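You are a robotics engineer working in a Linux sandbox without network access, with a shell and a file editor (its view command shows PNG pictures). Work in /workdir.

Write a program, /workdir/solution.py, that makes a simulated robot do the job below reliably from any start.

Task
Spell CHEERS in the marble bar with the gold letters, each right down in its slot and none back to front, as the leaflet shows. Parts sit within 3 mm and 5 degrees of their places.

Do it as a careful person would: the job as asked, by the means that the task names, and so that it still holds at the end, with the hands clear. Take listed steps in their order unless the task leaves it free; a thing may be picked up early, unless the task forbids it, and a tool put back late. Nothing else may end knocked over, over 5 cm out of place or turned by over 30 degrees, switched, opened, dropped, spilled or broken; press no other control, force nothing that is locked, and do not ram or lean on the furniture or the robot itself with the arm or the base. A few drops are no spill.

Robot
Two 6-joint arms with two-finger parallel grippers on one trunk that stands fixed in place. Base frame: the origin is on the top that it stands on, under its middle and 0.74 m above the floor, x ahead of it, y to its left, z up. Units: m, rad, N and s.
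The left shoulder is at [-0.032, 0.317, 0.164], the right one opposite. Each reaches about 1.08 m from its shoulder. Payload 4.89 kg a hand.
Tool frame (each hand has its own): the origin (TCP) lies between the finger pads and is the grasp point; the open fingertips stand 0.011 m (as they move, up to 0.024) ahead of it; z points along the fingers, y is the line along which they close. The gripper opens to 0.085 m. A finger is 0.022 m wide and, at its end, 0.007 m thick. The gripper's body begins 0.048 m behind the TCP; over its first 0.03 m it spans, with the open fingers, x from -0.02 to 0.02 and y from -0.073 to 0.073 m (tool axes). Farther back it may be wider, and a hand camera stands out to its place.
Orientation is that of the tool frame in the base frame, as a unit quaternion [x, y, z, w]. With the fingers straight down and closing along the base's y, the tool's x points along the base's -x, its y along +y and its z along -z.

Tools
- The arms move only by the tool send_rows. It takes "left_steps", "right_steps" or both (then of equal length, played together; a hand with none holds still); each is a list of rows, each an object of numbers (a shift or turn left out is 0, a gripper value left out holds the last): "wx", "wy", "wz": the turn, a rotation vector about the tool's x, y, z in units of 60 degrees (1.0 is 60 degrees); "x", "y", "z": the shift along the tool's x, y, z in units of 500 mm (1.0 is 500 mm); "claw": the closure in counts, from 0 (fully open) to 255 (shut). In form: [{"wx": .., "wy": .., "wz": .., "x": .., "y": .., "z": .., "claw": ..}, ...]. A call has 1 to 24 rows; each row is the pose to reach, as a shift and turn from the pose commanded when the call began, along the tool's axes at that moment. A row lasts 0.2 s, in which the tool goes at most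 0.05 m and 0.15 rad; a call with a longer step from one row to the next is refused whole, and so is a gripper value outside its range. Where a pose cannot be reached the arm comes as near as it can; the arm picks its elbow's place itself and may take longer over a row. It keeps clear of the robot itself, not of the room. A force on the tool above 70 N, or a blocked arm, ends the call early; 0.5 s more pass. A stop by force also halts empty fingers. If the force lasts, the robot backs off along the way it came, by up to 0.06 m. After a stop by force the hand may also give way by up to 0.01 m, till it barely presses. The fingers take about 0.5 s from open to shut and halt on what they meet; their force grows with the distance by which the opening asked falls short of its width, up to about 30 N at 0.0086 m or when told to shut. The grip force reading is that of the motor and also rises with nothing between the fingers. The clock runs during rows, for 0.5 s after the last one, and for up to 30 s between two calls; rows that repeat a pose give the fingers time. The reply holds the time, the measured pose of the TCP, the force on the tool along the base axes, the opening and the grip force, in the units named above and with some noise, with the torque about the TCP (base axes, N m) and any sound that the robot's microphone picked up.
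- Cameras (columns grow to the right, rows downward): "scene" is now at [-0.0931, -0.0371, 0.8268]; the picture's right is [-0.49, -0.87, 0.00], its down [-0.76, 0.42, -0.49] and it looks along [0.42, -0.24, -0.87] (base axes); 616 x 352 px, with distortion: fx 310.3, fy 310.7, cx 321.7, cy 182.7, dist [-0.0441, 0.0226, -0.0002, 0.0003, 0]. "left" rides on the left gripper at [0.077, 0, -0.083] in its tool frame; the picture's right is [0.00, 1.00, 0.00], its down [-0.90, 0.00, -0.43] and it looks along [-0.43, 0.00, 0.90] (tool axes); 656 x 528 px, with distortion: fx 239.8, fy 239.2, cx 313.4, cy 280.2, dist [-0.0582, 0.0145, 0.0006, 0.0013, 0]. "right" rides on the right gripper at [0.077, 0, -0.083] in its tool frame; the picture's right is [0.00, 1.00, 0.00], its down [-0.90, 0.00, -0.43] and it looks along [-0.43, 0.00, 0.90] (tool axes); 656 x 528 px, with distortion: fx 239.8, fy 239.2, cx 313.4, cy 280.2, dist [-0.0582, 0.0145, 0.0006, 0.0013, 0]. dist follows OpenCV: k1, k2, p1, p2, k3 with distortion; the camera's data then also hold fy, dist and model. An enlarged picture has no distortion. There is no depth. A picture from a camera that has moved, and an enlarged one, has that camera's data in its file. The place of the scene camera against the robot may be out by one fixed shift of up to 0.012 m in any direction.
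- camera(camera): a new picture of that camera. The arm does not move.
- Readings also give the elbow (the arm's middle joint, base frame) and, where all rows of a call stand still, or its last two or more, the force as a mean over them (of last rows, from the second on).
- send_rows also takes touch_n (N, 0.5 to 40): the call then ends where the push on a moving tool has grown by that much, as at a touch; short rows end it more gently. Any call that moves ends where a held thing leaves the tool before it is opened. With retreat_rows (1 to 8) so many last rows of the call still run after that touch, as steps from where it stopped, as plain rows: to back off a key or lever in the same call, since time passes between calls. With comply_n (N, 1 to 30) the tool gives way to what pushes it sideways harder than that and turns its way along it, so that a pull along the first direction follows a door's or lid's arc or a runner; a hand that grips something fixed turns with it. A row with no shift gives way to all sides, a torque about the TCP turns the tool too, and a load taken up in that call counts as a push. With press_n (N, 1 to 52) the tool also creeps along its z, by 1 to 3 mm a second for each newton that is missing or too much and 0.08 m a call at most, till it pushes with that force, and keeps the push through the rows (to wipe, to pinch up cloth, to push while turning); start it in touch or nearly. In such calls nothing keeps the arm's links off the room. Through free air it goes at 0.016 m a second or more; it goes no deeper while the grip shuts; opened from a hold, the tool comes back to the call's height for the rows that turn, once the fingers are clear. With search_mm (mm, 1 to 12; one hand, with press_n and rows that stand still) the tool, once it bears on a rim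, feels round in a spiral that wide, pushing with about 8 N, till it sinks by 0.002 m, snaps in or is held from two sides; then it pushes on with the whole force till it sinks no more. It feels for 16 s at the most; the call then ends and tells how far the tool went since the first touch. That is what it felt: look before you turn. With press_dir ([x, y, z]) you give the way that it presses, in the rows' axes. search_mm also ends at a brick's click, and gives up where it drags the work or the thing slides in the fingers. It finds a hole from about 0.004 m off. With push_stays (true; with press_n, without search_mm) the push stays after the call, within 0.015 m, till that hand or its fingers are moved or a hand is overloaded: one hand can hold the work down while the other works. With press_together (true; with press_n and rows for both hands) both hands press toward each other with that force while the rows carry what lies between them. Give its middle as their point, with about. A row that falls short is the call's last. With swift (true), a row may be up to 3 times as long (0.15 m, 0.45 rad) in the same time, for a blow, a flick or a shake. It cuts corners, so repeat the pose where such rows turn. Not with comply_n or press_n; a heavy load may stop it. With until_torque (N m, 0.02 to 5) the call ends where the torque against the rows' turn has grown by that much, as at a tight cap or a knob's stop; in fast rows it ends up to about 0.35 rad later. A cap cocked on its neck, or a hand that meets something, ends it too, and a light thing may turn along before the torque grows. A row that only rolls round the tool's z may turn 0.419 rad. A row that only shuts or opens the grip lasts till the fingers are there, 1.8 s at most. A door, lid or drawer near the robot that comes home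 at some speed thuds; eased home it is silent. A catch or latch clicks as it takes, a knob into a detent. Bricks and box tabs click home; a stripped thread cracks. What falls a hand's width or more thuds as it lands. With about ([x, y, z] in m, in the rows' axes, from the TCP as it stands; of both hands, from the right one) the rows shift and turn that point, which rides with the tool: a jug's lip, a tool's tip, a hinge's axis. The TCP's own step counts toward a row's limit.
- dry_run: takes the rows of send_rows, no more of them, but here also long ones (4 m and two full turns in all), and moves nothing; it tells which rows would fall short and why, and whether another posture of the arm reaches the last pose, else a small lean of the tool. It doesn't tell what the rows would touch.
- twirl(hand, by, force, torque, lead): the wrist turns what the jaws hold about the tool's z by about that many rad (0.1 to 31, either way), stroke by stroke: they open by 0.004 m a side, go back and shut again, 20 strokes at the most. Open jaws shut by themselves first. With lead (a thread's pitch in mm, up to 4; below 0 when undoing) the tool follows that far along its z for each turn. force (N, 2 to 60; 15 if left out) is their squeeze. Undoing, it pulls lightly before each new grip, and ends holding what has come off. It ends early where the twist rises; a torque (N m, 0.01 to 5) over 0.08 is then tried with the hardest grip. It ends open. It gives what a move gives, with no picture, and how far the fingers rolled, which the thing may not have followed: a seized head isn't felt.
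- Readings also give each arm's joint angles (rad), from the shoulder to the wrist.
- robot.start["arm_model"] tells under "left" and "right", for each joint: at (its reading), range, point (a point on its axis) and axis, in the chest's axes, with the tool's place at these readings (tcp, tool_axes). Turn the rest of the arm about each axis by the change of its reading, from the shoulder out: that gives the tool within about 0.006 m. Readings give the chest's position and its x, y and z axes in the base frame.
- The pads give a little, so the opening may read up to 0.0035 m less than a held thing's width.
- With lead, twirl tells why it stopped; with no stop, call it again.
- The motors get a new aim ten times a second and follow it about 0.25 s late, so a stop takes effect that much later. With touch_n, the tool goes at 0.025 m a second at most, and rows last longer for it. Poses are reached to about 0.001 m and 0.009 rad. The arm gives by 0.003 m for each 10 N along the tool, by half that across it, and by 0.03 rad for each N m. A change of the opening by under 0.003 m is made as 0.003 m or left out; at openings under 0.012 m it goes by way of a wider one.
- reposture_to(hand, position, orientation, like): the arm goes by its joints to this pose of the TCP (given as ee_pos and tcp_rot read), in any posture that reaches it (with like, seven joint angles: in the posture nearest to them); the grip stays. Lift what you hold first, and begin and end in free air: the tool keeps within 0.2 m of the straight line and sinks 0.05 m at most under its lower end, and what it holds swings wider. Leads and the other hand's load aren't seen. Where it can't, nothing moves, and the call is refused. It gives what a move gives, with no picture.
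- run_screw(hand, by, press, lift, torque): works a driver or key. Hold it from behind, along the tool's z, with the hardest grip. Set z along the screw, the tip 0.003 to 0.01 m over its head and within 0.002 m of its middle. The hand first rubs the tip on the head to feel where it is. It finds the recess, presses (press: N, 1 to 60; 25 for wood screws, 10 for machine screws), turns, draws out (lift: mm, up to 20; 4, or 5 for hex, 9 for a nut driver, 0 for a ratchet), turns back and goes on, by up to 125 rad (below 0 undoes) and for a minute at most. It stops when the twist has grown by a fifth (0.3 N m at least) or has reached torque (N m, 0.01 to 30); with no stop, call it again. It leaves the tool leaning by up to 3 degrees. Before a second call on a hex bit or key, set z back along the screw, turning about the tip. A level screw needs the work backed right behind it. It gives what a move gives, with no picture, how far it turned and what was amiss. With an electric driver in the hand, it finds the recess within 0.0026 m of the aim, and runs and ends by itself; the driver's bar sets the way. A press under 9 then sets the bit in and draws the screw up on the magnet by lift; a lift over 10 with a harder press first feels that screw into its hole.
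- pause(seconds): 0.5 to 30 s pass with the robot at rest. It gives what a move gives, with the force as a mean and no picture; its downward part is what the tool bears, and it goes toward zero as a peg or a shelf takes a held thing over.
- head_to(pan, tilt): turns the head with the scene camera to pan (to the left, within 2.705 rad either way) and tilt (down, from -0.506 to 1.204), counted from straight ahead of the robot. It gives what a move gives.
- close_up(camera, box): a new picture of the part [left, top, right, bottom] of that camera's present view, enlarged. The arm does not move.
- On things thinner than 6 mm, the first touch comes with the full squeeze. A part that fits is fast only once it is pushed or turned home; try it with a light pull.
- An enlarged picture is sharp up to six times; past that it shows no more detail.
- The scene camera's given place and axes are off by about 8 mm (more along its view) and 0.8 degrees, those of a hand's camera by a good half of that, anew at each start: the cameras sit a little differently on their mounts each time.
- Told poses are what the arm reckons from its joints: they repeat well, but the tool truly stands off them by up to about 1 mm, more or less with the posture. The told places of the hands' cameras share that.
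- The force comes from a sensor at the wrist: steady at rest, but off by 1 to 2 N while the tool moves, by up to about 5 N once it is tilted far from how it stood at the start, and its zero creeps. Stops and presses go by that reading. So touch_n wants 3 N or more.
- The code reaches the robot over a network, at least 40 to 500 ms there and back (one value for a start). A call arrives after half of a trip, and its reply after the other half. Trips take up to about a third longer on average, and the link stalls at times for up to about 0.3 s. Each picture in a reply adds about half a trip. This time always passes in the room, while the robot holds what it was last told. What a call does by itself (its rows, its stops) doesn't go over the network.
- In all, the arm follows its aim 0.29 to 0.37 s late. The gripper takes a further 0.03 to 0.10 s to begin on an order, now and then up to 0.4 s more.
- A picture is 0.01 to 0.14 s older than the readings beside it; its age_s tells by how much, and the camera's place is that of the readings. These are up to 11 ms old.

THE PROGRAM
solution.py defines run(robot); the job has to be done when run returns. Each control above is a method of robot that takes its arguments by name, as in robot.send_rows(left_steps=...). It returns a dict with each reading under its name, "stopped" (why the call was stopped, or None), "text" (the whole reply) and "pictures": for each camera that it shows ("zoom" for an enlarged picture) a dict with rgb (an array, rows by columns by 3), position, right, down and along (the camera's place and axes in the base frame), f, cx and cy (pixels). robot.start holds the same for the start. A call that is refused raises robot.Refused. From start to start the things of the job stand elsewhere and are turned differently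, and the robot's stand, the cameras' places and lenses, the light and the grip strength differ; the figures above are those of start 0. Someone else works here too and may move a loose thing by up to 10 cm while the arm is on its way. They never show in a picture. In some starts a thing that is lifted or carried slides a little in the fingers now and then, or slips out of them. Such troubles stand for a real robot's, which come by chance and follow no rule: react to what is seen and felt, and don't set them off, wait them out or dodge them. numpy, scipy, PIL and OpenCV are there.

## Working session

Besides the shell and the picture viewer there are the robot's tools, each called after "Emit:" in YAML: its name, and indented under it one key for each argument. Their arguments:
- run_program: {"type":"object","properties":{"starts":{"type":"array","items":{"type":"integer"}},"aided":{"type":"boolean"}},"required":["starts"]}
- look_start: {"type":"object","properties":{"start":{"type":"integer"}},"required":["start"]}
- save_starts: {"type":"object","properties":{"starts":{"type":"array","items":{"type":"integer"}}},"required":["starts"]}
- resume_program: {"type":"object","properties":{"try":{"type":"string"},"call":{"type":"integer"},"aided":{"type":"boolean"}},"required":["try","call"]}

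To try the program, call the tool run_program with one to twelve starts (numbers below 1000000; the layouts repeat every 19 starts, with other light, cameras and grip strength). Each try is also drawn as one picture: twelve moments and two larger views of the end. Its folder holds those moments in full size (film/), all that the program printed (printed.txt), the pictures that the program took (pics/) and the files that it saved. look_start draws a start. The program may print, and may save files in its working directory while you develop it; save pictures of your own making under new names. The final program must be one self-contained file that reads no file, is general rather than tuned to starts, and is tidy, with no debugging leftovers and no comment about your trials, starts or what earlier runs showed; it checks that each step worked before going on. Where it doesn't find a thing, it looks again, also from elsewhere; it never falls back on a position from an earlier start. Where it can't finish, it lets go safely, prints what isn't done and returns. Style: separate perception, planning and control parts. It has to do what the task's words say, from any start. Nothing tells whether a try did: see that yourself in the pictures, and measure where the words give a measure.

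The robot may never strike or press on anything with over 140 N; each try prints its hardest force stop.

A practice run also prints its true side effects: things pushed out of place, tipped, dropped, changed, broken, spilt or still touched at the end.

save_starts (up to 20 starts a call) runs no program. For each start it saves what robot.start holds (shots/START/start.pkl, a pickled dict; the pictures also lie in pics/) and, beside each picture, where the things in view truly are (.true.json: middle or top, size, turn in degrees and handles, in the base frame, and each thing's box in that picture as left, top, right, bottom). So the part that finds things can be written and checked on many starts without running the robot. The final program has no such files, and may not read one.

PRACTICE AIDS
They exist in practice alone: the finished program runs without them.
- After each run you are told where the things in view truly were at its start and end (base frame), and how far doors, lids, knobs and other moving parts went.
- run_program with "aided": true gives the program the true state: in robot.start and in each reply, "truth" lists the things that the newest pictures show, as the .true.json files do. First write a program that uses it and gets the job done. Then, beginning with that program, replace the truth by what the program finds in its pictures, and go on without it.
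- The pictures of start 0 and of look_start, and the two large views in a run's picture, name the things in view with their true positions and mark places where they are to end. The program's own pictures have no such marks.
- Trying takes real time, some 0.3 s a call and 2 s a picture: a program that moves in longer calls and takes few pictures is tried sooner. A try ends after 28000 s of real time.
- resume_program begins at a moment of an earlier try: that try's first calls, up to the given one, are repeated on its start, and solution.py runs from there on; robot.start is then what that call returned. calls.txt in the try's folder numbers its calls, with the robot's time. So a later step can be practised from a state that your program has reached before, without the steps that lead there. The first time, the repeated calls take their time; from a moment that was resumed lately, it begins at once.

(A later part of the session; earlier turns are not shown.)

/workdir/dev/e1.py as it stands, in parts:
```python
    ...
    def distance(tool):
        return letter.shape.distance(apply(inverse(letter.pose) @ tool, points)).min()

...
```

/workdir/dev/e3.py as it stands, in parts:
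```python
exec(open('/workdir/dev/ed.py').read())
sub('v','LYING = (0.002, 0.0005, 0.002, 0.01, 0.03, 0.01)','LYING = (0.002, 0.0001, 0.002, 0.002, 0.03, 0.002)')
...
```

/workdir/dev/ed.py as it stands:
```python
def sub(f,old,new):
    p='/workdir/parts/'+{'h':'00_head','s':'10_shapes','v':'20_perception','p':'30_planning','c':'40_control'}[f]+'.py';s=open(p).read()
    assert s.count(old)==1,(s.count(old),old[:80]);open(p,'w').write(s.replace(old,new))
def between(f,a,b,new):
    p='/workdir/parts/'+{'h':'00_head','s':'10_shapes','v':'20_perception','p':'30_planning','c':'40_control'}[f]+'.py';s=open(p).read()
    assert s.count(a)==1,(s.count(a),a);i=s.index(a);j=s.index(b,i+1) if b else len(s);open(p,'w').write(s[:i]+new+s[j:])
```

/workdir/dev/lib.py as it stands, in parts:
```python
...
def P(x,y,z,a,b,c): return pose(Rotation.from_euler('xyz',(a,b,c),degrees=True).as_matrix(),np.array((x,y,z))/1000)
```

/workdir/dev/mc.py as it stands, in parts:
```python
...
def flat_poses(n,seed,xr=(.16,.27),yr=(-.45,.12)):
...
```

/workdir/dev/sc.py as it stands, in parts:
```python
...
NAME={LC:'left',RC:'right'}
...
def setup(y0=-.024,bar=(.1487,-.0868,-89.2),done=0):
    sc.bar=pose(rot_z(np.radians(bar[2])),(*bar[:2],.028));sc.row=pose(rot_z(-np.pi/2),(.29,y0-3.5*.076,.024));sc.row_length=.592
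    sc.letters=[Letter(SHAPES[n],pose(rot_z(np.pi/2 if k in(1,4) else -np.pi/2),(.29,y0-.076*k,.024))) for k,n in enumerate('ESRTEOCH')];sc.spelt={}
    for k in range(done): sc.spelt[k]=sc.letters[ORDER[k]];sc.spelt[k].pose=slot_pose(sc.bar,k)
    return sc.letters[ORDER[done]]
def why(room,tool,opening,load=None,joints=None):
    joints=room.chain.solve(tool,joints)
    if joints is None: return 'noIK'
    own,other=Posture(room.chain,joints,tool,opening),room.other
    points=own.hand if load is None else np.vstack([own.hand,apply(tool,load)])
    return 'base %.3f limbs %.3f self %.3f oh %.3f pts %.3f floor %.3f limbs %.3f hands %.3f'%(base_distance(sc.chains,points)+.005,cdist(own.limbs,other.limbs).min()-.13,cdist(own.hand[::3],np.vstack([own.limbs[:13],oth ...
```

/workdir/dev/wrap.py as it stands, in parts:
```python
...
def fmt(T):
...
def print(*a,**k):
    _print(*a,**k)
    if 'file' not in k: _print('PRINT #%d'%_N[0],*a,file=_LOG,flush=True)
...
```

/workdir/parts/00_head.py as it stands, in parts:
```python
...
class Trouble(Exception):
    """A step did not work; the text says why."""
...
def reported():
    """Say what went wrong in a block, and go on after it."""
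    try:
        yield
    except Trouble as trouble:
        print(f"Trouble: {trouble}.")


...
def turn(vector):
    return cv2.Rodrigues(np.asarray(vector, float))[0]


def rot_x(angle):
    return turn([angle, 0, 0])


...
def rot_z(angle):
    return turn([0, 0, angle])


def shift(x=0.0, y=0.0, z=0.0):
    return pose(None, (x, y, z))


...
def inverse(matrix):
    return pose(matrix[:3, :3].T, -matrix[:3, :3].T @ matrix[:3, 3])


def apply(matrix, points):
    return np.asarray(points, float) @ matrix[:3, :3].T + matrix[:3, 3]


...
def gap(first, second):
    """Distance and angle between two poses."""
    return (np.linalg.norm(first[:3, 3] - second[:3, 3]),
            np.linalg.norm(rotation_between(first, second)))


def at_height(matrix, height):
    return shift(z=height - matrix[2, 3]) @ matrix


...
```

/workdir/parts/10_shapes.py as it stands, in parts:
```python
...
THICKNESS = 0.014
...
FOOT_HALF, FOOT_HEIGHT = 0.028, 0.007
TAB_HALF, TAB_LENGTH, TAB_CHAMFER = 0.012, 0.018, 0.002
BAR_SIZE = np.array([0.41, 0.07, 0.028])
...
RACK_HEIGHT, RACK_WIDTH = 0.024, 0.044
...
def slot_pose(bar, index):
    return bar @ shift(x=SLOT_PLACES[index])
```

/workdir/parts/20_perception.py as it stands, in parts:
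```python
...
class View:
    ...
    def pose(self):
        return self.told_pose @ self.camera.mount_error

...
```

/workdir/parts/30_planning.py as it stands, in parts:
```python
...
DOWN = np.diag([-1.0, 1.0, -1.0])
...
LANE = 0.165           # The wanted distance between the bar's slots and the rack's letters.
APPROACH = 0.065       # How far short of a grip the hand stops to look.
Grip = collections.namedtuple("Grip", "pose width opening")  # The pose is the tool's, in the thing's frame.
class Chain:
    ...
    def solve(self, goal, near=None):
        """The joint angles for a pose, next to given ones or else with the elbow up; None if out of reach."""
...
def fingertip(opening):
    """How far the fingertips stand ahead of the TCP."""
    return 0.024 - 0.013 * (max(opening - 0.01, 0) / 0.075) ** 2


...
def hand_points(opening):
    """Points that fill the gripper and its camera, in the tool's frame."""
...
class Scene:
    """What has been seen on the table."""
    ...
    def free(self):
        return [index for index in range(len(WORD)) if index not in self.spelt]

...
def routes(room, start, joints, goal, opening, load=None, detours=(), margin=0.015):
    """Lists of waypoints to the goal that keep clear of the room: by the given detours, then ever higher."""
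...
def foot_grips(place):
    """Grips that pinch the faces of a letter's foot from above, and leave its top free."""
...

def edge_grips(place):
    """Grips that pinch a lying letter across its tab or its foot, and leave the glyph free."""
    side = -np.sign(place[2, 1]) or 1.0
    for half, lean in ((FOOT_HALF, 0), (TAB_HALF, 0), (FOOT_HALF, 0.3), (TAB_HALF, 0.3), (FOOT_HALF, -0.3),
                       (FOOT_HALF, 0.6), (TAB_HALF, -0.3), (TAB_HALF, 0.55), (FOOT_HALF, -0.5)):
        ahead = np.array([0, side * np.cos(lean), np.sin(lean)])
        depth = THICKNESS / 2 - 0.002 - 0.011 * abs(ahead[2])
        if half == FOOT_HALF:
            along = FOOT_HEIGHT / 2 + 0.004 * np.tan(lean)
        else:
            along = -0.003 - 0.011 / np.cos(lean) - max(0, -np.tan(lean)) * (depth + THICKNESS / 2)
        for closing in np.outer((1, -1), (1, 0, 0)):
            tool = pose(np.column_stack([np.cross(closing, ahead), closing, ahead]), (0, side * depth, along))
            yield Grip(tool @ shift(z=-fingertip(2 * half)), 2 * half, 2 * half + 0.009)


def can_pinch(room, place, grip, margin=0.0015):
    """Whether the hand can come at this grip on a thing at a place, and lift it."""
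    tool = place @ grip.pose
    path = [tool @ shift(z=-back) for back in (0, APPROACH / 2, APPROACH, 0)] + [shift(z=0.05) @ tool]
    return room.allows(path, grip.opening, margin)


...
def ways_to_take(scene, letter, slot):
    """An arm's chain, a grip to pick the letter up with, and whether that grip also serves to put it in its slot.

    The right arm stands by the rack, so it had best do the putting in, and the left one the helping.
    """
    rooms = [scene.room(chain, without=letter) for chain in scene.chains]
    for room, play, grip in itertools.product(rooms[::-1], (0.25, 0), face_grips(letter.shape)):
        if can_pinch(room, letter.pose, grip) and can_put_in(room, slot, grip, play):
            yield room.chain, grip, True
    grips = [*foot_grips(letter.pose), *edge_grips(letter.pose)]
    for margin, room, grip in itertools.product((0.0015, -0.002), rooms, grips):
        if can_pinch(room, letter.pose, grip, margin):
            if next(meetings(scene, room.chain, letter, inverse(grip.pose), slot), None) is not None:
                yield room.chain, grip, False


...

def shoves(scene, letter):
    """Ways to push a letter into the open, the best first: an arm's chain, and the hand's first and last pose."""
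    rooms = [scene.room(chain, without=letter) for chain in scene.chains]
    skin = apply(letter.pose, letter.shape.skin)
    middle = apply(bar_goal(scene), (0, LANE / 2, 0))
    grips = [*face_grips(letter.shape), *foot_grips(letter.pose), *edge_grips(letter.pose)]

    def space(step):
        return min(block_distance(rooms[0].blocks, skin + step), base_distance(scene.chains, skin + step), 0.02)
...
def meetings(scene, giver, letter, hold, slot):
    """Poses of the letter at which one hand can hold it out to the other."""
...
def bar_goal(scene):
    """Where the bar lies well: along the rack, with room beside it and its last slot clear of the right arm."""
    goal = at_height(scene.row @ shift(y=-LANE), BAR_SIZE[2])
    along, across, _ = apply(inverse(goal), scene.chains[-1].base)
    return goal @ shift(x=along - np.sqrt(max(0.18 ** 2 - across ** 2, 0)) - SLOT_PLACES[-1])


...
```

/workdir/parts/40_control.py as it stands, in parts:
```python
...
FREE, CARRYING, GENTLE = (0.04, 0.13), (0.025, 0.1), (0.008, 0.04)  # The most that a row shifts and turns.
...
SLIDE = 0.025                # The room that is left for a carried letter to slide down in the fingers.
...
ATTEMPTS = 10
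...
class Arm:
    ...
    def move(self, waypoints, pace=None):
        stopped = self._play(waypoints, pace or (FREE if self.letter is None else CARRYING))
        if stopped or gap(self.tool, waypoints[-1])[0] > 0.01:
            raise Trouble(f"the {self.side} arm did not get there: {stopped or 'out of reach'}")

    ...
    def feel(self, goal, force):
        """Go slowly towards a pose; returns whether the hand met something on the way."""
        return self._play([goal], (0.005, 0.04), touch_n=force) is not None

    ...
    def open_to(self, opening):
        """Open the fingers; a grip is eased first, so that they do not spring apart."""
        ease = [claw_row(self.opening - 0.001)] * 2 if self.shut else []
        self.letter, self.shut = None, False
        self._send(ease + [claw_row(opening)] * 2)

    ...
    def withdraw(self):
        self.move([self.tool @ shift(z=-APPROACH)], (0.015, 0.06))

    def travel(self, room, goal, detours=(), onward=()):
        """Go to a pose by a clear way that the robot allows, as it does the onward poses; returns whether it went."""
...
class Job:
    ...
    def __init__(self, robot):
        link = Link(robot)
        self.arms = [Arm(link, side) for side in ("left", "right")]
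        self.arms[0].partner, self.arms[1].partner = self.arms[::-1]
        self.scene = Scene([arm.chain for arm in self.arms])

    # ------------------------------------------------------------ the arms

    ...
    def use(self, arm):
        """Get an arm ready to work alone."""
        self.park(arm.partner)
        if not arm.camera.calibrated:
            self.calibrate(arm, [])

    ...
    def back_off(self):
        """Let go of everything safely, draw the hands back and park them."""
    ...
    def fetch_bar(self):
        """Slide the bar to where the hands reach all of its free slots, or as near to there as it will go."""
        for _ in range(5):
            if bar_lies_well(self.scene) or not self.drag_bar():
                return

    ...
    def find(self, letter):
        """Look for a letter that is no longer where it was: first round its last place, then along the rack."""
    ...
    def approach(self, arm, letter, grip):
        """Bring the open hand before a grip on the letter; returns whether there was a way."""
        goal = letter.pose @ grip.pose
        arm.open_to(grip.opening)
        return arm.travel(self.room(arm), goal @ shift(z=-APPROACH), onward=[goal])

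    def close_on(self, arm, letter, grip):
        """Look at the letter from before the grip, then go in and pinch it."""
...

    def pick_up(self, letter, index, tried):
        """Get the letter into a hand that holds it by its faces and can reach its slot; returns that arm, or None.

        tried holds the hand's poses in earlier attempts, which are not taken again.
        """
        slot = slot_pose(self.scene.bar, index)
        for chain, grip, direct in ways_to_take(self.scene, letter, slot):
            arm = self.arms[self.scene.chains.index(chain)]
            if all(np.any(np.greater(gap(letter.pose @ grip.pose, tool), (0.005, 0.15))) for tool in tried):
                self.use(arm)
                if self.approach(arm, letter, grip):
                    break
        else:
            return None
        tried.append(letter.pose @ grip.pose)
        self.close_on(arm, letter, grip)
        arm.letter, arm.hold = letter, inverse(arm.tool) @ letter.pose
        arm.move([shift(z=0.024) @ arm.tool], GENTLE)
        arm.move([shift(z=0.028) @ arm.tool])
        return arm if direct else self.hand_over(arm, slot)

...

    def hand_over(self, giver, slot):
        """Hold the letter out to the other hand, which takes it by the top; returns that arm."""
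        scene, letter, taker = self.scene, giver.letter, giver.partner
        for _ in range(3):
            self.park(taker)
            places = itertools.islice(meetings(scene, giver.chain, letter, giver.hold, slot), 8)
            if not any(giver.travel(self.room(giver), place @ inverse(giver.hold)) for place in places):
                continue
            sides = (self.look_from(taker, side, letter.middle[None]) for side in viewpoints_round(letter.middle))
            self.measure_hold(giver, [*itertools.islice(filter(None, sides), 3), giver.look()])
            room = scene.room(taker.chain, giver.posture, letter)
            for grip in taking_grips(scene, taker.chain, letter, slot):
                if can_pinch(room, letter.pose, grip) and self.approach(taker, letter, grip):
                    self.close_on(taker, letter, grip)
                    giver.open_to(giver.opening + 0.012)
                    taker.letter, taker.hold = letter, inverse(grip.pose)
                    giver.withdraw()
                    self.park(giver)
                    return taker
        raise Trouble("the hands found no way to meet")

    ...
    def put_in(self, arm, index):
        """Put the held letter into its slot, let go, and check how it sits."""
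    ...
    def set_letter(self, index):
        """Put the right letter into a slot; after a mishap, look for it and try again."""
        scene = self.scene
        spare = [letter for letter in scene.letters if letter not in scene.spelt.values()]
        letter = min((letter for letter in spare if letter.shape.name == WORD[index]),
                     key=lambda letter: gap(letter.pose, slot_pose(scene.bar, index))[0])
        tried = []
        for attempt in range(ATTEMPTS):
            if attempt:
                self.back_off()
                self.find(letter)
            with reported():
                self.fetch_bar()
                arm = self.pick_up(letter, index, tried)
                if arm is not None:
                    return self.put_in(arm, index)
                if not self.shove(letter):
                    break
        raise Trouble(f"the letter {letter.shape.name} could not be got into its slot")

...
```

```bash
cd /workdir; cat dev/wrap.py dev/drop.py dev/sum.sh dev/sc.py dev/mc.py dev/t16.py dev/ed.py; cat dev/lib.py
```

```text
# ---- DEV ONLY ----
import warnings; warnings.simplefilter('ignore',UserWarning)
import time as _t, traceback as _tb, pickle as _pk
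_LOG=open('log.txt','w');_J=[]
np.set_printoptions(precision=4,suppress=True,linewidth=170)
def log(*a): print(*a,file=_LOG,flush=True)
def fmt(T):
    if isinstance(T,np.ndarray) and T.shape==(4,4): return '(%.1f %.1f %.1f | %.1f %.1f %.1f)'%(*T[:3,3]*1000,*Rotation.from_matrix(T[:3,:3]).as_euler('xyz',degrees=True))
    if isinstance(T,Letter): return T.shape.name+fmt(T.pose)
    if isinstance(T,Grip): return 'G%.0f'%(T.width*1000)+fmt(T.pose)
    if isinstance(T,Shape): return T.name
    if isinstance(T,Arm): return T.side
    if isinstance(T,(tuple,list)): return '['+' '.join(map(fmt,T[:8]))+']'
    if isinstance(T,dict): return '{'+' '.join('%s:%s'%(k,fmt(v)) for k,v in T.items())+'}'
    if isinstance(T,(float,np.floating)): return '%.4g'%T
    if isinstance(T,(View,Room,Job,Scene)) or hasattr(T,'__next__'): return type(T).__name__[0]+str(getattr(T,'n',''))
    return str(T)[:120]
_D=[0];_N=[0]
def _trace(owner,name,after=None,args=True):
    f=owner[name] if isinstance(owner,dict) else getattr(owner,name,None)
    if f is None: return
    def g(*a,**k):
        _D[0]+=1;n=_N[0]
        try: r=f(*a,**k)
        except Exception as e: log('  '*_D[0]+'!!',name,'#%d'%_N[0],repr(e)[:150]);raise
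        finally: _D[0]-=1
        log('  '*_D[0]+name,'#%d-%d'%(n,_N[0]),fmt(a) if args else '','->',fmt(r),after(a,r) if after else '');return r
    if isinstance(owner,dict): owner[name]=g
    else: setattr(owner,name,g)
def _truth(near=None):
    T=_J[0].arms[0].link.readings.get('truth') or []
    if near is not None: T=sorted([t for t in T if 'letter' in t['name']],key=lambda t:np.linalg.norm(t['centre']-near))[:1]
    else: T=[t for t in T if 'marble' in t['name']]
    return ' '.join('TRUE %s %s %s'%(t['name'][0],t['centre'],{k:v for k,v in t.items() if k in('yaw','tilt','roll','pitch')}) for t in T)
def _lt(l):
    if l is None: return ''
    c=apply(l.pose,(0,0,.0305));return fmt(l)+' mid %s '%c+_truth(c)
_call=Link.call
def _c(self,name,**k):
    r=_call(self,name,**k);_N[0]+=1
    ex=[l[:150] for l in r['text'].split('\n') if not l.startswith(('left_','right_','chest','clock','head')) and 'allow a turn' not in l and 'every row is in reach' not in l and name not in('camera','close_up') and l.strip()]
    ex=[l for l in ex if not l.startswith('stops so far')]
    for sd in('left','right'):
        if sd+'_steps' in k and name=='send_rows' and (ex or np.linalg.norm(r[sd+'_wrist_force'])>5): ex.append('F %s T %s w %s at %s'%(r[sd+'_wrist_force'],r[sd+'_ft_torque'],r[sd+'_gripper_width'],r[sd+'_ee_pos']))
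    if ex: log('  '*_D[0]+'   @%d'%_N[0],name,{a:b for a,b in k.items() if 'steps' not in a},ex)
    return r
Link.call=_c
_vi=View.__init__
def _v(self,*a): _vi(self,*a);self.n=_N[0]
View.__init__=_v
_ji=Job.__init__
def _j(self,r): _ji(self,r);_J.append(self)
Job.__init__=_j
G=globals()
for _n in ('find_bar','find_row','recognise','gold_lumps','find_loose','find_in_hand'): _trace(G,_n,args=False)
_trace(Job,'calibrate',lambda a,r:fmt(a[1].camera.mount_error)+fmt(a[0].scene.bar)+_truth(),False)
for _n in ('track_bar','locate_bar'): _trace(Job,_n,lambda a,r:fmt(a[0].scene.bar)+_truth())
for _n in ('drag_bar','set_letter','read_rack','survey','back_off','put_down','approach','hand_over','pick_up','put_in','shove'): _trace(Job,_n)
_trace(Job,'find',lambda a,r:_lt(a[1]),False)
_trace(Job,'close_on',lambda a,r:_lt(a[2]),False)
for _n in ('bring','line_up','lower'): _trace(Job,_n,lambda a,r:_lt(a[1].letter)+(fmt(a[2].told_pose[:3,3]*1000)+fmt(a[0].scene.bar) if len(a)>3 else fmt(a[1].partner.tool)),False)
for _n in ('feel','press_down'): _trace(Arm,_n,lambda a,r:fmt(a[0].tool)+' F %s'%a[0].reading('wrist_force'))
_mv=Arm.move
def _m(self,w,pace=None):
    if self.letter is not None and len(w)>1: log('  '*_D[0]+'   carry #%d'%_N[0],' '.join('%.0f,%.0f,%.0f'%tuple(p[:3,3]*1000) for p in [self.tool]+w))
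    return _mv(self,w,pace)
Arm.move=_m
_print=print
def print(*a,**k):
    _print(*a,**k)
    if 'file' not in k: _print('PRINT #%d'%_N[0],*a,file=_LOG,flush=True)
_run=run
def run(robot):
    t=_t.time()
    try: _run(robot)
    except Exception: log(_tb.format_exc());print('CRASH',_tb.format_exc()[-400:])
    j=_J[0];log('real %.0f cpu %.0f clock %s'%(_t.time()-t,_t.process_time(),j.arms[0].link.readings['clock']))
    _pk.dump({a.side:(a.camera.cast,a.camera.mount_error) for a in j.arms},open('cams.pkl','wb'))

# ---- DEV ONLY: let each letter fall once ----
_DROP={'done':set(),'n':0,'rng':None,'plan':None}
SEED=1
_play0=Arm._play
def _playd(self,waypoints,pace,**options):
    D=_DROP
    if D['rng'] is None: D['rng']=np.random.default_rng([SEED,int(self.link.robot.start['pictures']['left']['rgb'].sum())])
    L=self.letter
    if L is not None and id(L) not in D['done']:
        if D['plan'] is None or D['plan'][0] is not L:
            D['plan']=(L,D['rng'].choice([2,3,4,5],p=[.08,.64,.08,.2]),D['rng'].random());D['n']=0
        D['n']+=1
        if D['n']>=D['plan'][1]:
            D['done'].add(id(L))
            steps=steps_along(self.tool,waypoints,*pace)+waypoints[-1:]
            k=int(D['plan'][2]*len(steps));steps=(steps+steps[-1:]*3)[:k+3]
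            while len(steps)>24: self._send(self._rows(steps[:20]));steps=steps[20:]
            rows=self._rows(steps)
            for r in rows[-3:]: r.update(claw_row(.02))
            self.link.call('send_rows',**{self.side+'_steps':rows})
            log('DROP',L.shape.name,'%d %.2f'%D['plan'][1:],fmt(self.tool))
            self._send([claw_row(0)]*3)
    return _play0(self,waypoints,pace,**options)
Arm._play=_playd
#!/bin/bash
for d in runs/$1*; do echo "== $d $(tail -1 $d/log.txt)"; grep -E "DROP|PRINT|  find #|shove #|hand_over #|put_down|approach #|lower #.*False|passed its limit|Traceback" $d/log.txt | awk '/approach #/{if(!p)next} /DROP|PRINT/{p=1} /approach #.*True/{if(/0.0 56.0/)p=0} {print}' | sed -E "s/^ +//; s/ mid \[[^]]*\]//; s/\{'yaw': //; s/'tilt': //; s/-> None //; s/\[J //; s/\.[0-9] / /g; s/\.[0-9]\)/)/g; s/Trouble: //" | cut -c1-${2:-150}; done
exec(open('/workdir/dev/lib.py').read())
st=pickle.load(open('/workdir/shots/12/start.pkl','rb'))
class R: start=st
j=Job(R());sc=j.scene;LC,RC=sc.chains
NAME={LC:'left',RC:'right'}
ORDER=[6,7,0,4,2,1]
def setup(y0=-.024,bar=(.1487,-.0868,-89.2),done=0):
    sc.bar=pose(rot_z(np.radians(bar[2])),(*bar[:2],.028));sc.row=pose(rot_z(-np.pi/2),(.29,y0-3.5*.076,.024));sc.row_length=.592
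    sc.letters=[Letter(SHAPES[n],pose(rot_z(np.pi/2 if k in(1,4) else -np.pi/2),(.29,y0-.076*k,.024))) for k,n in enumerate('ESRTEOCH')];sc.spelt={}
    for k in range(done): sc.spelt[k]=sc.letters[ORDER[k]];sc.spelt[k].pose=slot_pose(sc.bar,k)
    return sc.letters[ORDER[done]]
def why(room,tool,opening,load=None,joints=None):
    joints=room.chain.solve(tool,joints)
    if joints is None: return 'noIK'
    own,other=Posture(room.chain,joints,tool,opening),room.other
    points=own.hand if load is None else np.vstack([own.hand,apply(tool,load)])
    return 'base %.3f limbs %.3f self %.3f oh %.3f pts %.3f floor %.3f limbs %.3f hands %.3f'%(base_distance(sc.chains,points)+.005,cdist(own.limbs,other.limbs).min()-.13,cdist(own.hand[::3],np.vstack([own.limbs[:13],other.limbs])).min()-.087,cdist(other.hand[::3],own.limbs).min()-.087,block_distance(room.blocks,points),points[:,2].min(),block_distance(room.blocks,own.limbs)-.06,cdist(points[::3],other.hand[::3]).min()-.01)
exec(open('/workdir/dev/sc.py').read())
def flat_poses(n,seed,xr=(.16,.27),yr=(-.45,.12)):
    rng=np.random.default_rng(seed)
    while n:
        ix=rng.integers(6);L=setup(-.024,(.124,-.086,-89),ix)
        p=pose(rot_z(rng.uniform(0,6.3)),(rng.uniform(*xr),rng.uniform(*yr),.007))@pose(rot_x(rng.choice([-1,1])*np.pi/2))@shift(z=-.03)
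        sk=apply(p,L.shape.skin)
        if block_distance([sc.bar_block(),sc.rack_block()],sk)<0 or base_distance(sc.chains,sk)<-.02: continue
        L.pose=p;n-=1;yield ix,L
exec(open('/workdir/dev/mc.py').read())
def width_grips(L,zs):
    place=L.pose;side=-np.sign(place[2,1])
    for lean,z in itertools.product((0,.3,-.3),zs):
        x=L.shape.edge_points[np.abs(L.shape.edge_points[:,2]-z)<.009,0];w=np.ptp(x)
        ahead=np.array([0,side*np.cos(lean),np.sin(lean)]);depth=THICKNESS/2-.002-.011*abs(ahead[2])
        for closing in np.outer((1,-1),(1,0,0)):
            tool=pose(np.column_stack([np.cross(closing,ahead),closing,ahead]),((x.min()+x.max())/2,side*depth,z+.004*np.tan(lean)))
            yield Grip(tool@shift(z=-fingertip(w)),w,w+.009)
res=[]
for ix,L in flat_poses(60,0):
    rooms=[sc.room(c,without=L) for c in sc.chains];slot=slot_pose(sc.bar,ix)
    def ok(gs,meet):
        return any(can_pinch(r,L.pose,g) and (not meet or next(meetings(sc,r.chain,L,inverse(g.pose),slot),None) is not None) for r in rooms for g in gs)
    a=ok(list(edge_grips(L.pose)),True);b=a or ok(list(width_grips(L,(.024,.042))),True);c=b or ok(list(width_grips(L,(.024,.042,.057,.069))),False)
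    res.append((a,b,c))
    if not a: print(L.shape.name,fmt(L.pose),b,c)
print(np.mean(res,0))
def sub(f,old,new):
    p='/workdir/parts/'+{'h':'00_head','s':'10_shapes','v':'20_perception','p':'30_planning','c':'40_control'}[f]+'.py';s=open(p).read()
    assert s.count(old)==1,(s.count(old),old[:80]);open(p,'w').write(s.replace(old,new))
def between(f,a,b,new):
    p='/workdir/parts/'+{'h':'00_head','s':'10_shapes','v':'20_perception','p':'30_planning','c':'40_control'}[f]+'.py';s=open(p).read()
    assert s.count(a)==1,(s.count(a),a);i=s.index(a);j=s.index(b,i+1) if b else len(s);open(p,'w').write(s[:i]+new+s[j:])
import sys,glob,json,time,pickle
sys.path[:0]=['/workdir/dev','/workdir']
for _f in sorted(glob.glob('/workdir/parts/*.py')): exec(compile(open(_f).read(),_f,'exec'))
from mont import mont
np.set_printoptions(precision=4,suppress=True,linewidth=170)
def pic(f):
    f=f.replace('.png','');p=json.load(open(f+'.json'));p['rgb']=cv2.imread(f+'.png')[:,:,::-1].copy();return p
def view(f,cam=None):
    p=pic(f);v=View(p,cam or Camera(p));v.rgb=p['rgb'];return v
def overlay(v,items,floor=-1,k=1):
    im=cv2.resize(v.rgb[:,:,::-1],None,fx=k,fy=k,interpolation=cv2.INTER_CUBIC)
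    for shape,place in items:
        m,low=silhouette(v,shape,place,floor,k)
        cv2.drawContours(im,cv2.findContours(m,cv2.RETR_LIST,cv2.CHAIN_APPROX_NONE)[0],-1,(255,0,0),1,offset=tuple(int(a) for a in low*k+(k-1)//2))
    return im
def fmt(T):
    return '(%.1f %.1f %.1f | %.1f %.1f %.1f)'%(*T[:3,3]*1000,*Rotation.from_matrix(T[:3,:3]).as_euler('xyz',degrees=True))
class Run:
    def __init__(s,name):
        s.d='/workdir/runs/'+name+'/'
        calls=[int(l.split()[0]) for l in open(s.d+'calls.txt') if l.split()[-1] in('camera','close_up')]
        files=sorted((f for f in glob.glob(s.d+'pics/*.png') if '/000_' not in f),key=lambda f:int(f.split('/')[-1].split('_')[0]))
        s.f=dict(zip(calls,files));s.cams={}
        try:
            for k,(c,m) in pickle.load(open(s.d+'cams.pkl','rb')).items():
                cam=Camera.__new__(Camera);cam.cast=c;cam.mount_error=m;s.cams[k]=cam
        except FileNotFoundError: pass
    def side(s,n):
        while 'zoom' in s.f.get(n,'zoom'): n-=1
        return 'left' if 'left' in s.f[n] else 'right'
    def view(s,n,side=None): return view(s.f[n],s.cams[side or s.side(n)])
def ev(v):
    e=v.evidence;return np.dstack([np.clip(-e,0,1)*160,np.clip(e,0,1)*255,np.clip(e,0,1)*255]).astype(np.uint8)
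def P(x,y,z,a,b,c): return pose(Rotation.from_euler('xyz',(a,b,c),degrees=True).as_matrix(),np.array((x,y,z))/1000)
```

```bash
cd /workdir; cp -r parts dev/parts_v2; cat > /tmp/e.py <<'EOF'
exec(open('/workdir/dev/ed.py').read())
between('p','def edge_grips(place):','def can_pinch(','''def crosswise_grips(place, lean, x, z, width):
    """The two grips that pinch a lying letter from side to side, with the fingertips low beside a point of it."""
    side = -np.sign(place[2, 1]) or 1.0
    ahead = np.array([0, side * np.cos(lean), np.sin(lean)])
    depth = THICKNESS / 2 - 0.002 - 0.011 * abs(ahead[2])
    for closing in np.outer((1, -1), (1, 0, 0)):
        tool = pose(np.column_stack([np.cross(closing, ahead), closing, ahead]), (x, side * depth, z))
        yield Grip(tool @ shift(z=-fingertip(width)), width, width + 0.009)


def edge_grips(place):
    """Grips that pinch a lying letter across its foot or its tab, and leave the glyph free."""
    for lean in (0, 0.3, -0.3, 0.55, -0.5):
        yield from crosswise_grips(place, lean, 0, FOOT_HEIGHT / 2 + 0.004 * np.tan(lean), 2 * FOOT_HALF)
        if lean > -0.5:
            along = -0.003 - 0.011 / np.cos(lean) - max(0, -np.tan(lean)) * (THICKNESS - 0.005)
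            yield from crosswise_grips(place, lean, 0, along, 2 * TAB_HALF)


def glyph_grips(letter):
    """Grips that pinch a lying letter across its glyph."""
    x, _, z = letter.shape.edge_points.T
    for lean, level in itertools.product((0, 0.3, -0.3), (0.024, 0.042, 0.057, 0.069)):
        left, right = np.percentile(x[np.abs(z - level) < 0.01], (0, 100))
        yield from crosswise_grips(letter.pose, lean, (left + right) / 2, level + 0.004 * np.tan(lean), right - left)


''')
between('p','    grips = [*foot_grips(letter.pose), *edge_grips(letter.pose)]\n    for margin','def shoves(','''    for room, grip in itertools.product(rooms, [*foot_grips(letter.pose), *edge_grips(letter.pose)]):
        if can_pinch(room, letter.pose, grip):
            if next(meetings(scene, room.chain, letter, inverse(grip.pose), slot), None) is not None:
                yield room.chain, grip, False


def ways_to_lay(scene, letter):
    """An arm's chain, a grip on a letter that lies awkwardly, and where to lay it so that its foot can be pinched."""
    rooms = [scene.room(chain, without=letter) for chain in scene.chains]
    lane = at_height(bar_goal(scene), THICKNESS / 2) @ shift(y=LANE / 2 + (BAR_SIZE[1] - RACK_WIDTH) / 4)
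    flat = pose(rot_x(np.copysign(np.pi / 2, letter.pose[2, 1]))) @ shift(z=-0.03)
    places = [lane @ pose(rot_z(way * np.pi / 2), (x, 0, 0)) @ flat for x in (0.08, 0, 0.14, -0.06) for way in (1, -1)]
    places = [place for place in places if np.any(np.greater(gap(place, letter.pose), (0.03, 0.2)))
              and can_pinch(rooms[0], place, next(edge_grips(place)))]
    for room, grip in itertools.product(rooms, [*glyph_grips(letter), *edge_grips(letter.pose)]):
        if can_pinch(room, letter.pose, grip):
            reached = [place for place in places if can_pinch(room, place, grip)]
            if reached:
                yield room.chain, grip, reached


def pushing_places(letter, direction):
    """Poses just clear of the letter from which the shut fingers push it this way, the most central first."""
    points = hand_points(0)[hand_points(0)[:, 2] > -0.03]
    margins = np.where(points[:, 2] > fingertip(0) - 0.007, 0.003, 0.0005)
    middle = apply(letter.pose, letter.shape.core.mean(axis=0))
    frame = pose(rot_z(np.arctan2(direction[1], direction[0])), middle * (1, 1, 0))
    leans = [(0, 0, 0), (0, 0.35, 0), (0.35, 0, 0), (-0.35, 0, 0), (0, 0.7, 0), (0.6, 0.3, 0), (-0.6, 0.3, 0)]
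    steps = np.outer(np.arange(-0.08, 0.06, 0.003), direction)
    for aside, lean, level, yaw in itertools.product(sorted(np.linspace(-0.04, 0.04, 11), key=abs), leans,
                                                     (0, BAR_SIZE[2]), (0, np.pi / 2)):
        tool = frame @ pose(turn(lean) @ rot_z(yaw) @ DOWN, (0, aside, level + 0.006 + 0.006 * np.linalg.norm(lean)))
        tool = tool @ shift(z=-fingertip(0))
        swept = apply(inverse(letter.pose), apply(tool, points) + steps[:, None])
        distances = letter.shape.distance(swept.reshape(-1, 3)).reshape(len(steps), -1)
        clear = np.all(distances > margins, axis=1)
        for k in np.flatnonzero(clear[:-1] & ~clear[1:])[::-1]:
            if distances[k:k + 6].min() < -0.003:
                yield from (shift(*steps[k]) @ tool @ pose(rot_z(roll)) for roll in (0, np.pi))


''')
sub('p','a grip on a letter that lies awkwardly, and where to lay it so that its foot can be pinched.','a grip on an awkwardly lying letter, and poses to lay it in so that its foot can be pinched.')
between('c','    def pick_up(self, letter, index, tried):','    def hand_over(','''    def pick_up(self, letter, ways):
        """Pinch and lift the letter in the first of these ways that is open and not yet tried.

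        Returns the arm and the way's purpose, or None twice.
        """
        for chain, grip, purpose in ways:
            arm = self.arms[self.scene.chains.index(chain)]
            if self.untried(letter.pose @ grip.pose):
                self.use(arm)
                if self.approach(arm, letter, grip):
                    self.tried.append(letter.pose @ grip.pose)
                    self.close_on(arm, letter, grip)
                    arm.letter, arm.hold = letter, inverse(arm.tool) @ letter.pose
                    arm.move([shift(z=0.024) @ arm.tool], GENTLE)
                    arm.move([shift(z=0.028) @ arm.tool])
                    return arm, purpose
        return None, None

    def untried(self, tool):
        return all(np.any(np.greater(gap(tool, earlier), (0.005, 0.15))) for earlier in self.tried)

    def lay_straight(self, letter):
        """Lay an awkwardly lying letter along the bar; returns whether there was a way to pinch it."""
        arm, places = self.pick_up(letter, ways_to_lay(self.scene, letter))
        if arm is None:
            return False
        for goal in (place @ inverse(arm.hold) for place in places):
            if arm.travel(self.room(arm), shift(z=APPROACH) @ goal, onward=[goal]):
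                break
        else:
            raise Trouble(f"there is no clear way to lay the letter {letter.shape.name} down")
        arm.move([shift(z=SLIDE) @ goal], GENTLE)
        arm.feel(goal, 4)
        arm.open_to(arm.opening + 0.012)
        arm.withdraw()
        return True

    def shove(self, letter):
        """Push a letter that cannot be pinched out into the open; returns whether there was a way to."""
        ways = (way for way in shoves(self.scene, letter) if self.untried(way[1]))
        for chain, start, end in itertools.islice(ways, 30):
            arm = self.arms[self.scene.chains.index(chain)]
            self.use(arm)
            arm.open_to(0)
            if arm.travel(self.room(arm), start @ shift(z=-APPROACH), onward=[start, end]):
                self.tried.append(start)
                arm.feel(start, 4)
                first = arm.tool
                arm.feel(at_height(end, first[2, 3]), 8)
                letter.pose = shift(*(arm.tool - first)[:3, 3]) @ letter.pose
                arm.withdraw()
                return True
        return False

''')
sub('c','''        self.scene = Scene([arm.chain for arm in self.arms])
''','''        self.scene = Scene([arm.chain for arm in self.arms])
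        self.tried = []  # The hand's poses from which the present letter has been pinched or pushed.
''')
between('c','        tried = []\n        for attempt','        raise Trouble(f"the letter {letter.shape.name} could not be got','''        self.tried = []
        for attempt in range(ATTEMPTS):
            if attempt:
                self.back_off()
                self.find(letter)
            with reported():
                self.fetch_bar()
                slot = slot_pose(scene.bar, index)
                arm, direct = self.pick_up(letter, ways_to_take(scene, letter, slot))
                if arm is not None:
                    return self.put_in(arm if direct else self.hand_over(arm, slot), index)
                if not (self.lay_straight(letter) or self.shove(letter)):
                    break
''')
EOF
python3 /tmp/e.py; sed -i "s/'put_in','shove')/'put_in','shove','lay_straight')/" dev/wrap.py; sed -i 's/|shove #|/|shove #|lay_straight #|/' dev/sum.sh
cat > dev/t17.py <<'EOF'
exec(open('/workdir/dev/mc.py').read())
res=[]
for ix,L in flat_poses(60,0):
    t=time.time();slot=slot_pose(sc.bar,ix)
    a=next(ways_to_take(sc,L,slot),None);b=c=None
    if a is None:
        b=next(ways_to_lay(sc,L),None)
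        if b is None: c=next(shoves(sc,L),None)
        else:
            p0=L.pose;L.pose=b[2][0];ok=next(ways_to_take(sc,L,slot),None);L.pose=p0
        print(ix,L.shape.name,fmt(L.pose),'lay %s %d %s'%(NAME[b[0]],len(b[2]),ok is not None) if b else 'shove %s'%(c and (NAME[c[0]],(c[2]-c[1])[:2,3])),'%.0fs'%(time.time()-t),flush=True)
    res.append((a is not None,b is not None,c is not None))
print(np.mean(res,0))
EOF
sed -i "s/'shove %s'%(c and (NAME\[c\[0\]\],(c\[2\]-c\[1\])\[:2,3\]))/'shove '+str(c and (NAME[c[0]],(c[2]-c[1])[:2,3]))/" dev/t17.py; timeout 560 python3 dev/t17.py
```

```text
1 H (242.0 -8.3 7.0 | 90.0 0.0 -30.5) shove ('left', array([-0.0138,  0.0333])) 3s
5 S (156.8 -429.3 7.0 | -90.0 0.0 -72.6) shove ('left', array([ 0.0333, -0.0138])) 6s
1 H (232.2 105.3 7.0 | -90.0 0.0 -96.9) shove ('left', array([-0.0255, -0.0255])) 3s
5 S (201.2 109.7 7.0 | -90.0 0.0 -165.5) lay left 7 True 2s
2 E (226.4 133.8 7.0 | -90.0 0.0 155.1) lay left 1 True 7s
0 C (177.5 83.7 7.0 | 90.0 0.0 60.3) shove ('left', array([0.0333, 0.0138])) 4s
1 H (237.2 -376.5 7.0 | 90.0 0.0 -131.1) shove ('left', array([-0.0138,  0.0333])) 3s
1 H (185.9 102.5 7.0 | -90.0 0.0 -68.3) shove ('left', array([ 0.0138, -0.0333])) 2s
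2 E (234.2 -359.7 7.0 | -90.0 0.0 150.7) shove ('left', array([0.   , 0.166])) 4s
1 H (221.5 117.9 7.0 | -90.0 0.0 -106.0) shove ('left', array([-0.0255, -0.0255])) 2s
3 E (186.3 -383.1 7.0 | 90.0 0.0 33.9) shove ('left', array([ 0.   , -0.036])) 5s
3 E (245.0 27.7 7.0 | 90.0 0.0 -61.9) lay left 1 True 1s
4 R (213.7 -405.3 7.0 | 90.0 0.0 158.5) shove ('left', array([-0.0253,  0.061 ])) 4s
1 H (227.2 -370.9 7.0 | -90.0 0.0 6.5) shove ('left', array([0.   , 0.166])) 4s
3 E (190.9 -201.7 7.0 | 90.0 0.0 38.8) lay left 1 True 1s
1 H (241.0 -188.6 7.0 | -90.0 0.0 127.3) shove ('left', array([0.   , 0.036])) 3s
3 E (191.3 -198.2 7.0 | 90.0 0.0 31.3) lay left 1 True 1s
5 S (159.5 -475.1 7.0 | -90.0 0.0 -21.5) shove ('right', array([0.0333, 0.0138])) 8s
5 S (187.9 -6.5 7.0 | -90.0 0.0 -2.4) shove ('left', array([ 0.0255, -0.0255])) 4s
4 R (184.1 -78.9 7.0 | -90.0 0.0 -134.4) lay left 2 True 1s
0 C (200.0 -406.3 7.0 | 90.0 0.0 -141.0) shove ('left', array([0.   , 0.036])) 3s
4 R (174.6 -316.2 7.0 | 90.0 0.0 143.8) lay left 2 True 2s
3 E (233.3 -127.2 7.0 | 90.0 0.0 -13.2) lay left 1 True 1s
4 R (185.5 -350.3 7.0 | -90.0 0.0 -80.8) lay left 2 True 3s
5 S (162.0 -415.5 7.0 | -90.0 0.0 -152.7) shove ('right', array([0.0333, 0.0138])) 9s
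1 H (146.8 -338.3 7.0 | 90.0 0.0 93.7) shove ('left', array([ 0.0333, -0.0138])) 2s
5 S (232.7 -382.1 7.0 | -90.0 0.0 27.6) lay left 7 True 1s
2 E (187.7 -127.8 7.0 | 90.0 0.0 150.6) lay left 1 True 1s
5 S (241.7 -207.9 7.0 | -90.0 0.0 154.1) lay left 5 True 1s
5 S (235.2 -159.1 7.0 | -90.0 0.0 136.0) lay left 7 True 1s
5 S (293.9 57.1 7.0 | -90.0 0.0 55.9) lay left 7 True 1s
3 E (224.3 142.7 7.0 | -90.0 0.0 147.7) lay left 1 True 1s
[0.4667 0.25   0.2833]
```

```bash
cd /workdir; grep -n -B14 "no way to meet" runs/024_start15/log.txt | cut -c1-230 | head -40; echo; grep -n -B14 "no way to meet" runs/024_start17/log.txt | cut -c1-230 | head -40
```

```text
99-    find_loose #272-272  -> [(226.0 -516.5 7.0 | -90.0 0.0 26.7) 0.9923] 
100-  find #254-272  -> None H(226.0 -516.5 7.0 | -90.0 0.0 26.7) mid [ 0.2123 -0.4892  0.007 ] TRUE h [0.213, -0.489, 0.007] {'yaw': -153.0, 'tilt': 90}
101-    approach #272-275 [J right H(226.0 -516.5 7.0 | -90.0 0.0 26.7) G24(0.0 -20.7 -21.5 | -0.0 -72.8 -90.0)] -> True 
102-      feel #279-280 [right (235.6 -535.1 28.9 | 180.0 -17.2 116.8) 6] -> False (235.1 -535.0 29.3 | -179.6 -17.2 116.5) F [-1.   0.4  1. ]
103-         @283 send_rows {} ['F [-6.0, -0.8, 3.5] T [-0.03, -0.08, 0.04] w 0.0319 at [0.2355, -0.5349, 0.0291]']
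104-    close_on #275-284  -> None H(225.9 -515.9 8.2 | -90.0 -0.0 26.8) mid [ 0.2122 -0.4887  0.0082] TRUE h [0.213, -0.489, 0.007] {'yaw': -152.0, 'tilt': 90}
105-         carry #287 237,-535,80 237,-535,206 299,-420,193 305,-289,194 257,-167,206 257,-167,176
106-      find_in_hand #299-299  -> [(5.6 -0.5 32.5 | 21.9 -4.0 89.6) 0.9893] 
107-         carry #302 257,-167,176 257,-167,176 261,-165,197 264,-164,219 268,-163,240 272,-161,262 272,-161,262
108-      find_in_hand #313-313  -> [(4.8 -0.8 32.9 | 21.8 -3.9 89.9) 0.9576] 
109-      approach #313-314 [J left H(253.1 -137.3 249.2 | -124.9 -56.5 81.7) G14(-12.0 0.0 56.0 | 180.0 -48.7 180.0)] -> False 
110-         carry #317 272,-162,262 272,-162,262 271,-162,262 271,-162,262
111-      find_in_hand #328-328  -> [(4.6 -0.5 32.9 | 21.8 -3.9 90.1) 0.9615] 
112-      approach #328-329 [J left H(252.0 -137.1 250.1 | -125.5 -55.8 82.7) G14(-12.0 0.0 56.0 | 180.0 -48.7 180.0)] -> False 
113:      !! hand_over #329 Trouble('the hands found no way to meet')
114:    !! pick_up #329 Trouble('the hands found no way to meet')
115:PRINT #329 Trouble: the hands found no way to meet.

96-    find_loose #257-257  -> [(231.3 -226.6 7.0 | 90.0 0.0 -167.3) 0.9187] 
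97-  find #240-257  -> None H(231.3 -226.6 7.0 | 90.0 0.0 -167.3) mid [ 0.2245 -0.1968  0.007 ] TRUE h [0.225, -0.197, 0.007] {'yaw': 13.0, 'tilt': 90}
98-  pick_up #257-257 [J H(231.3 -226.6 7.0 | 90.0 0.0 -167.3) 1 [(291.6 -545.1 79.9 | 180.0 -0.1 -90.2)]] -> None 
99-    feel #264-265 [left (246.7 -250.7 30.6 | -159.9 -0.0 -157.4) 4] -> False (246.7 -250.5 31.1 | -159.9 -0.2 -157.6) F [ 0.1  1.6 -0.1]
100-    feel #265-266 [left (232.8 -217.5 31.1 | -159.9 -0.0 -157.4) 8] -> False (232.5 -218.0 31.8 | -159.6 0.3 -157.6) F [1.3 0.3 2.3]
101-  shove #257-267 [J H(217.1 -194.1 7.7 | 90.0 0.0 -167.3)] -> True 
102-  back_off #267-269 [J] -> None 
103-    find_bar #284-284  -> (123.1 -86.2 28.0 | 0.0 0.0 -88.5) 
104-    gold_lumps #284-284  -> [[ 0.2086 -0.1666  0.0201]] 
105-    find_loose #284-284  -> [(218.3 -196.4 7.0 | -90.0 0.0 14.5) 0.9903] 
106-  find #269-284  -> None H(218.3 -196.4 7.0 | -90.0 0.0 14.5) mid [ 0.2106 -0.1669  0.007 ] TRUE h [0.211, -0.167, 0.007] {'yaw': 15.0, 'tilt': 90}
107-    approach #284-287 [J left H(218.3 -196.4 7.0 | -90.0 0.0 14.5) G56(0.0 -16.5 7.9 | 180.0 72.8 -90.0)] -> True 
108-      feel #291-292 [left (216.2 -189.4 25.3 | -180.0 -17.2 -75.4) 6] -> False (216.0 -189.7 26.1 | -179.9 -17.3 -75.2) F [-0.2  1.7  0.1]
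109-    close_on #287-296  -> None H(218.2 -197.1 8.8 | -90.0 -0.0 14.6) mid [ 0.2105 -0.1676  0.0088] TRUE h [0.211, -0.167, 0.007] {'yaw': 15.0, 'tilt': 90}
110:      !! hand_over #298 Trouble('the hands found no way to meet')
111:    !! pick_up #298 Trouble('the hands found no way to meet')
112:PRINT #298 Trouble: the hands found no way to meet.
```

```bash
cd /workdir; cat > /tmp/e.py <<'EOF'
exec(open('/workdir/dev/ed.py').read())
between('p','    lane = at_height(bar_goal(scene), THICKNESS / 2)','    for room, grip in itertools.product(rooms, [*glyph','''    lane = at_height(bar_goal(scene), THICKNESS / 2) @ shift(y=LANE / 2)
    flat = pose(rot_x(np.copysign(np.pi / 2, letter.pose[2, 1]))) @ shift(z=-0.03)
    places = [lane @ pose(rot_z(way * np.pi / 2), (x, y, 0)) @ flat
              for y in (0.003, 0.012) for x in (0.08, 0, 0.14, -0.06) for way in (1, -1)]
    places = [place for place in places if np.any(np.greater(gap(place, letter.pose), (0.03, 0.2)))
              and can_pinch(rooms[0], place, next(edge_grips(place)))]
''')
EOF
python3 /tmp/e.py; cat > dev/t18.py <<'EOF'
exec(open('/workdir/dev/sc.py').read())
L=setup(-.024,(.1231,-.0862,-88.5),1);L.pose=P(218.2,-197.1,8.8,-90,0,14.6)
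tool=P(216.0,-189.7,26.1,-179.9,-17.3,-75.2);hold=inverse(tool)@L.pose
slot=slot_pose(sc.bar,1)
ms=list(meetings(sc,LC,L,hold,slot));print(len(ms))
start=shift(z=.052)@tool;room=sc.room(LC,without=L);jt=LC.solve(start);print(jt)
sk=apply(hold,L.shape.skin);load=np.vstack([sk,sk[::2]+(0,0,SLIDE)])
for m in ms[:12]:
    g=m@inverse(hold);print(fmt(m),fmt(g),LC.solve(g),why(room,g,.056,load),len(list(itertools.islice(routes(room,start,jt,g,.056,load),1))))
print(why(room,start,.056,load))
EOF
python3 dev/t18.py; sed -n 112,135p runs/024_start17/log.txt | cut -c1-200;  timeout 500 python3 dev/t17.py | awk '{print $1,$2,$3,$4,$9,$10,$11,$12,$13,$14}' | grep -v shove
```

```text
75
None
PRINT #298 Trouble: the hands found no way to meet.
           @299 send_rows {'touch_n': 4} ["stopped in row 13 (left hand): the force on the tool changed by as much as was asked; the commanded pose now lies on the row's line, as far along as t", 'F [
      feel #298-299 [left (216.1 -188.9 17.9 | -180.0 -17.4 -75.2) 4] -> True (216.3 -189.7 24.8 | -179.9 -17.5 -75.2) F [0.5 1.4 0. ]
    put_down #298-301 [J left] -> None 
  back_off #298-304 [J] -> None 
    find_bar #319-319  -> (123.2 -86.1 28.0 | 0.0 0.0 -88.5) 
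    gold_lumps #319-319  -> [[ 0.2088 -0.167   0.0197]] 
    find_loose #319-319  -> [(218.3 -196.7 7.0 | -90.0 -0.0 14.7) 0.9911] 
  find #304-319  -> None H(218.3 -196.7 7.0 | -90.0 -0.0 14.7) mid [ 0.2105 -0.1672  0.007 ] TRUE h [0.21, -0.167, 0.007] {'yaw': 15.0, 'tilt': 90}
  pick_up #319-319 [J H(218.3 -196.7 7.0 | -90.0 -0.0 14.7) 1 [(291.6 -545.1 79.9 | 180.0 -0.1 -90.2) (216.3 -188.8 23.5 | 180.0 -17.2 -75.5)]] -> None 
    feel #322-323 [left (211.0 -230.7 30.0 | 180.0 0.0 -89.9) 4] -> False (211.1 -230.9 30.6 | 180.0 0.0 -89.6) F [-0.2  1.8  0.1]
    feel #323-324 [left (210.9 -194.7 30.6 | 180.0 0.0 -89.9) 8] -> False (211.0 -194.4 30.1 | -179.9 -0.1 -90.1) F [-0.5  1.2  0.1]
  shove #319-325 [J H(218.2 -160.2 6.5 | -90.0 -0.0 14.7)] -> True 
  back_off #325-327 [J] -> None 
    find_bar #342-342  -> (123.1 -86.3 28.0 | 0.0 0.0 -88.4) 
    gold_lumps #342-342  -> [[ 0.2086 -0.1331  0.02  ]] 
    find_loose #342-342  -> [(218.6 -162.9 7.0 | 90.0 0.0 -163.5) 0.9927] 
  find #327-342  -> None H(218.6 -162.9 7.0 | 90.0 0.0 -163.5) mid [ 0.2099 -0.1336  0.007 ] TRUE h [0.21, -0.134, 0.007] {'yaw': 16.0, 'tilt': 90}
  pick_up #342-342 [J H(218.6 -162.9 7.0 | 90.0 0.0 -163.5) 1 [(291.6 -545.1 79.9 | 180.0 -0.1 -90.2) (216.3 -188.8 23.5 | 180.0 -17.2 -75.5)]] -> None 
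    feel #345-346 [left (210.4 -197.1 30.0 | 180.0 0.0 -89.9) 4] -> False (210.3 -197.2 30.2 | -179.8 -0.2 -90.1) F [-0.3  2.1  0.5]
    feel #346-347 [left (210.4 -161.1 30.2 | 180.0 0.0 -89.9) 8] -> False (210.7 -160.2 30.0 | -179.8 0.2 -89.6) F [-0.2  1.   0.4]
  shove #342-348 [J H(219.0 -125.9 6.8 | 90.0 0.0 -163.5)] -> True 
  back_off #348-350 [J] -> None 
    find_bar #365-365  -> (123.2 -86.1 28.0 | 0.0 0.0 -88.5) 
1 H (242.0 -8.3 -30.5) lay left 8 True 1s
1 H (232.2 105.3 -96.9) lay left 8 True 1s
5 S (201.2 109.7 -165.5) lay left 14 True 2s
2 E (226.4 133.8 155.1) lay left 9 True 7s
0 C (177.5 83.7 60.3) lay left 8 True 1s
1 H (237.2 -376.5 -131.1) lay left 8 True 1s
3 E (245.0 27.7 -61.9) lay left 9 True 1s
3 E (190.9 -201.7 38.8) lay left 9 True 1s
1 H (241.0 -188.6 127.3) lay left 8 True 1s
3 E (191.3 -198.2 31.3) lay left 6 True 1s
4 R (184.1 -78.9 -134.4) lay left 10 True 1s
4 R (174.6 -316.2 143.8) lay left 8 True 2s
3 E (233.3 -127.2 -13.2) lay left 8 True 1s
4 R (185.5 -350.3 -80.8) lay left 10 True 3s
5 S (232.7 -382.1 27.6) lay left 14 True 1s
2 E (187.7 -127.8 150.6) lay left 6 True 1s
5 S (241.7 -207.9 154.1) lay left 13 True 1s
5 S (235.2 -159.1 136.0) lay left 14 True 1s
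5 S (293.9 57.1 55.9) lay left 14 True 1s
3 E (224.3 142.7 147.7) lay left 6 True 1s
[0.4667 0.3333 0.2 ]      Traceback (most recent call last):
  File "/workdir/dev/t18.py", line 9, in <module>
    g=m@inverse(hold);print(fmt(m),fmt(g),LC.solve(g),why(room,g,.056,load),len(list(itertools.islice(routes(room,start,jt,g,.056,load),1))))
                                                                                ~~~~^^^^^^^^^^^^^^^^^^^^^^^^^^^^^^^^^^^^^^^^^^^^^^^^^^^^^^^
  File "/workdir/parts/30_planning.py", line 259, in routes
    at_start = room.clearance(start, joints, opening, load)
  File "/workdir/parts/30_planning.py", line 217, in clearance
    own, other = Posture(self.chain, joints, tool, opening), self.other
                 ~~~~~~~^^^^^^^^^^^^^^^^^^^^^^^^^^^^^^^^^^^
  File "/workdir/parts/30_planning.py", line 116, in __init__
    self.limbs = chain.limbs(joints)
                 ~~~~~~~~~~~^^^^^^^^
  File "/workdir/parts/30_planning.py", line 79, in limbs
    tool, points, _ = self.forward(joints)
                      ~~~~~~~~~~~~^^^^^^^^
  File "/workdir/parts/30_planning.py", line 39, in forward
    for point, axis, angle in zip(self.points, self.axes, joints - self.rest):
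                                                          ~~~~~~~^~~~~~~~~~~
TypeError: unsupported operand type(s) for -: 'NoneType' and 'float'
```

```bash
cd /workdir; cat > dev/t18.py <<'EOF'
exec(open('/workdir/dev/sc.py').read())
print(LC.limits)
tool=P(216.0,-189.7,26.1,-179.9,-17.3,-75.2)
lim=LC.limits.copy();LC.limits=lim+[-1,1]
for z in(0,.052): print(LC.solve(shift(z=z)@tool))
EOF
python3 dev/t18.py
```

```text
[[-2.8271  2.8271]
 [-1.5181  1.8148]
 [ 0.1749  2.7223]
 [-1.0119  4.6248]
 [-2.8271  2.8271]
 [-2.9143  2.9143]]
[1.0791 0.4998 1.9779 2.7725 1.5037 2.9184]
[1.0791 0.4014 1.9472 2.6434 1.5037 2.9184]
```

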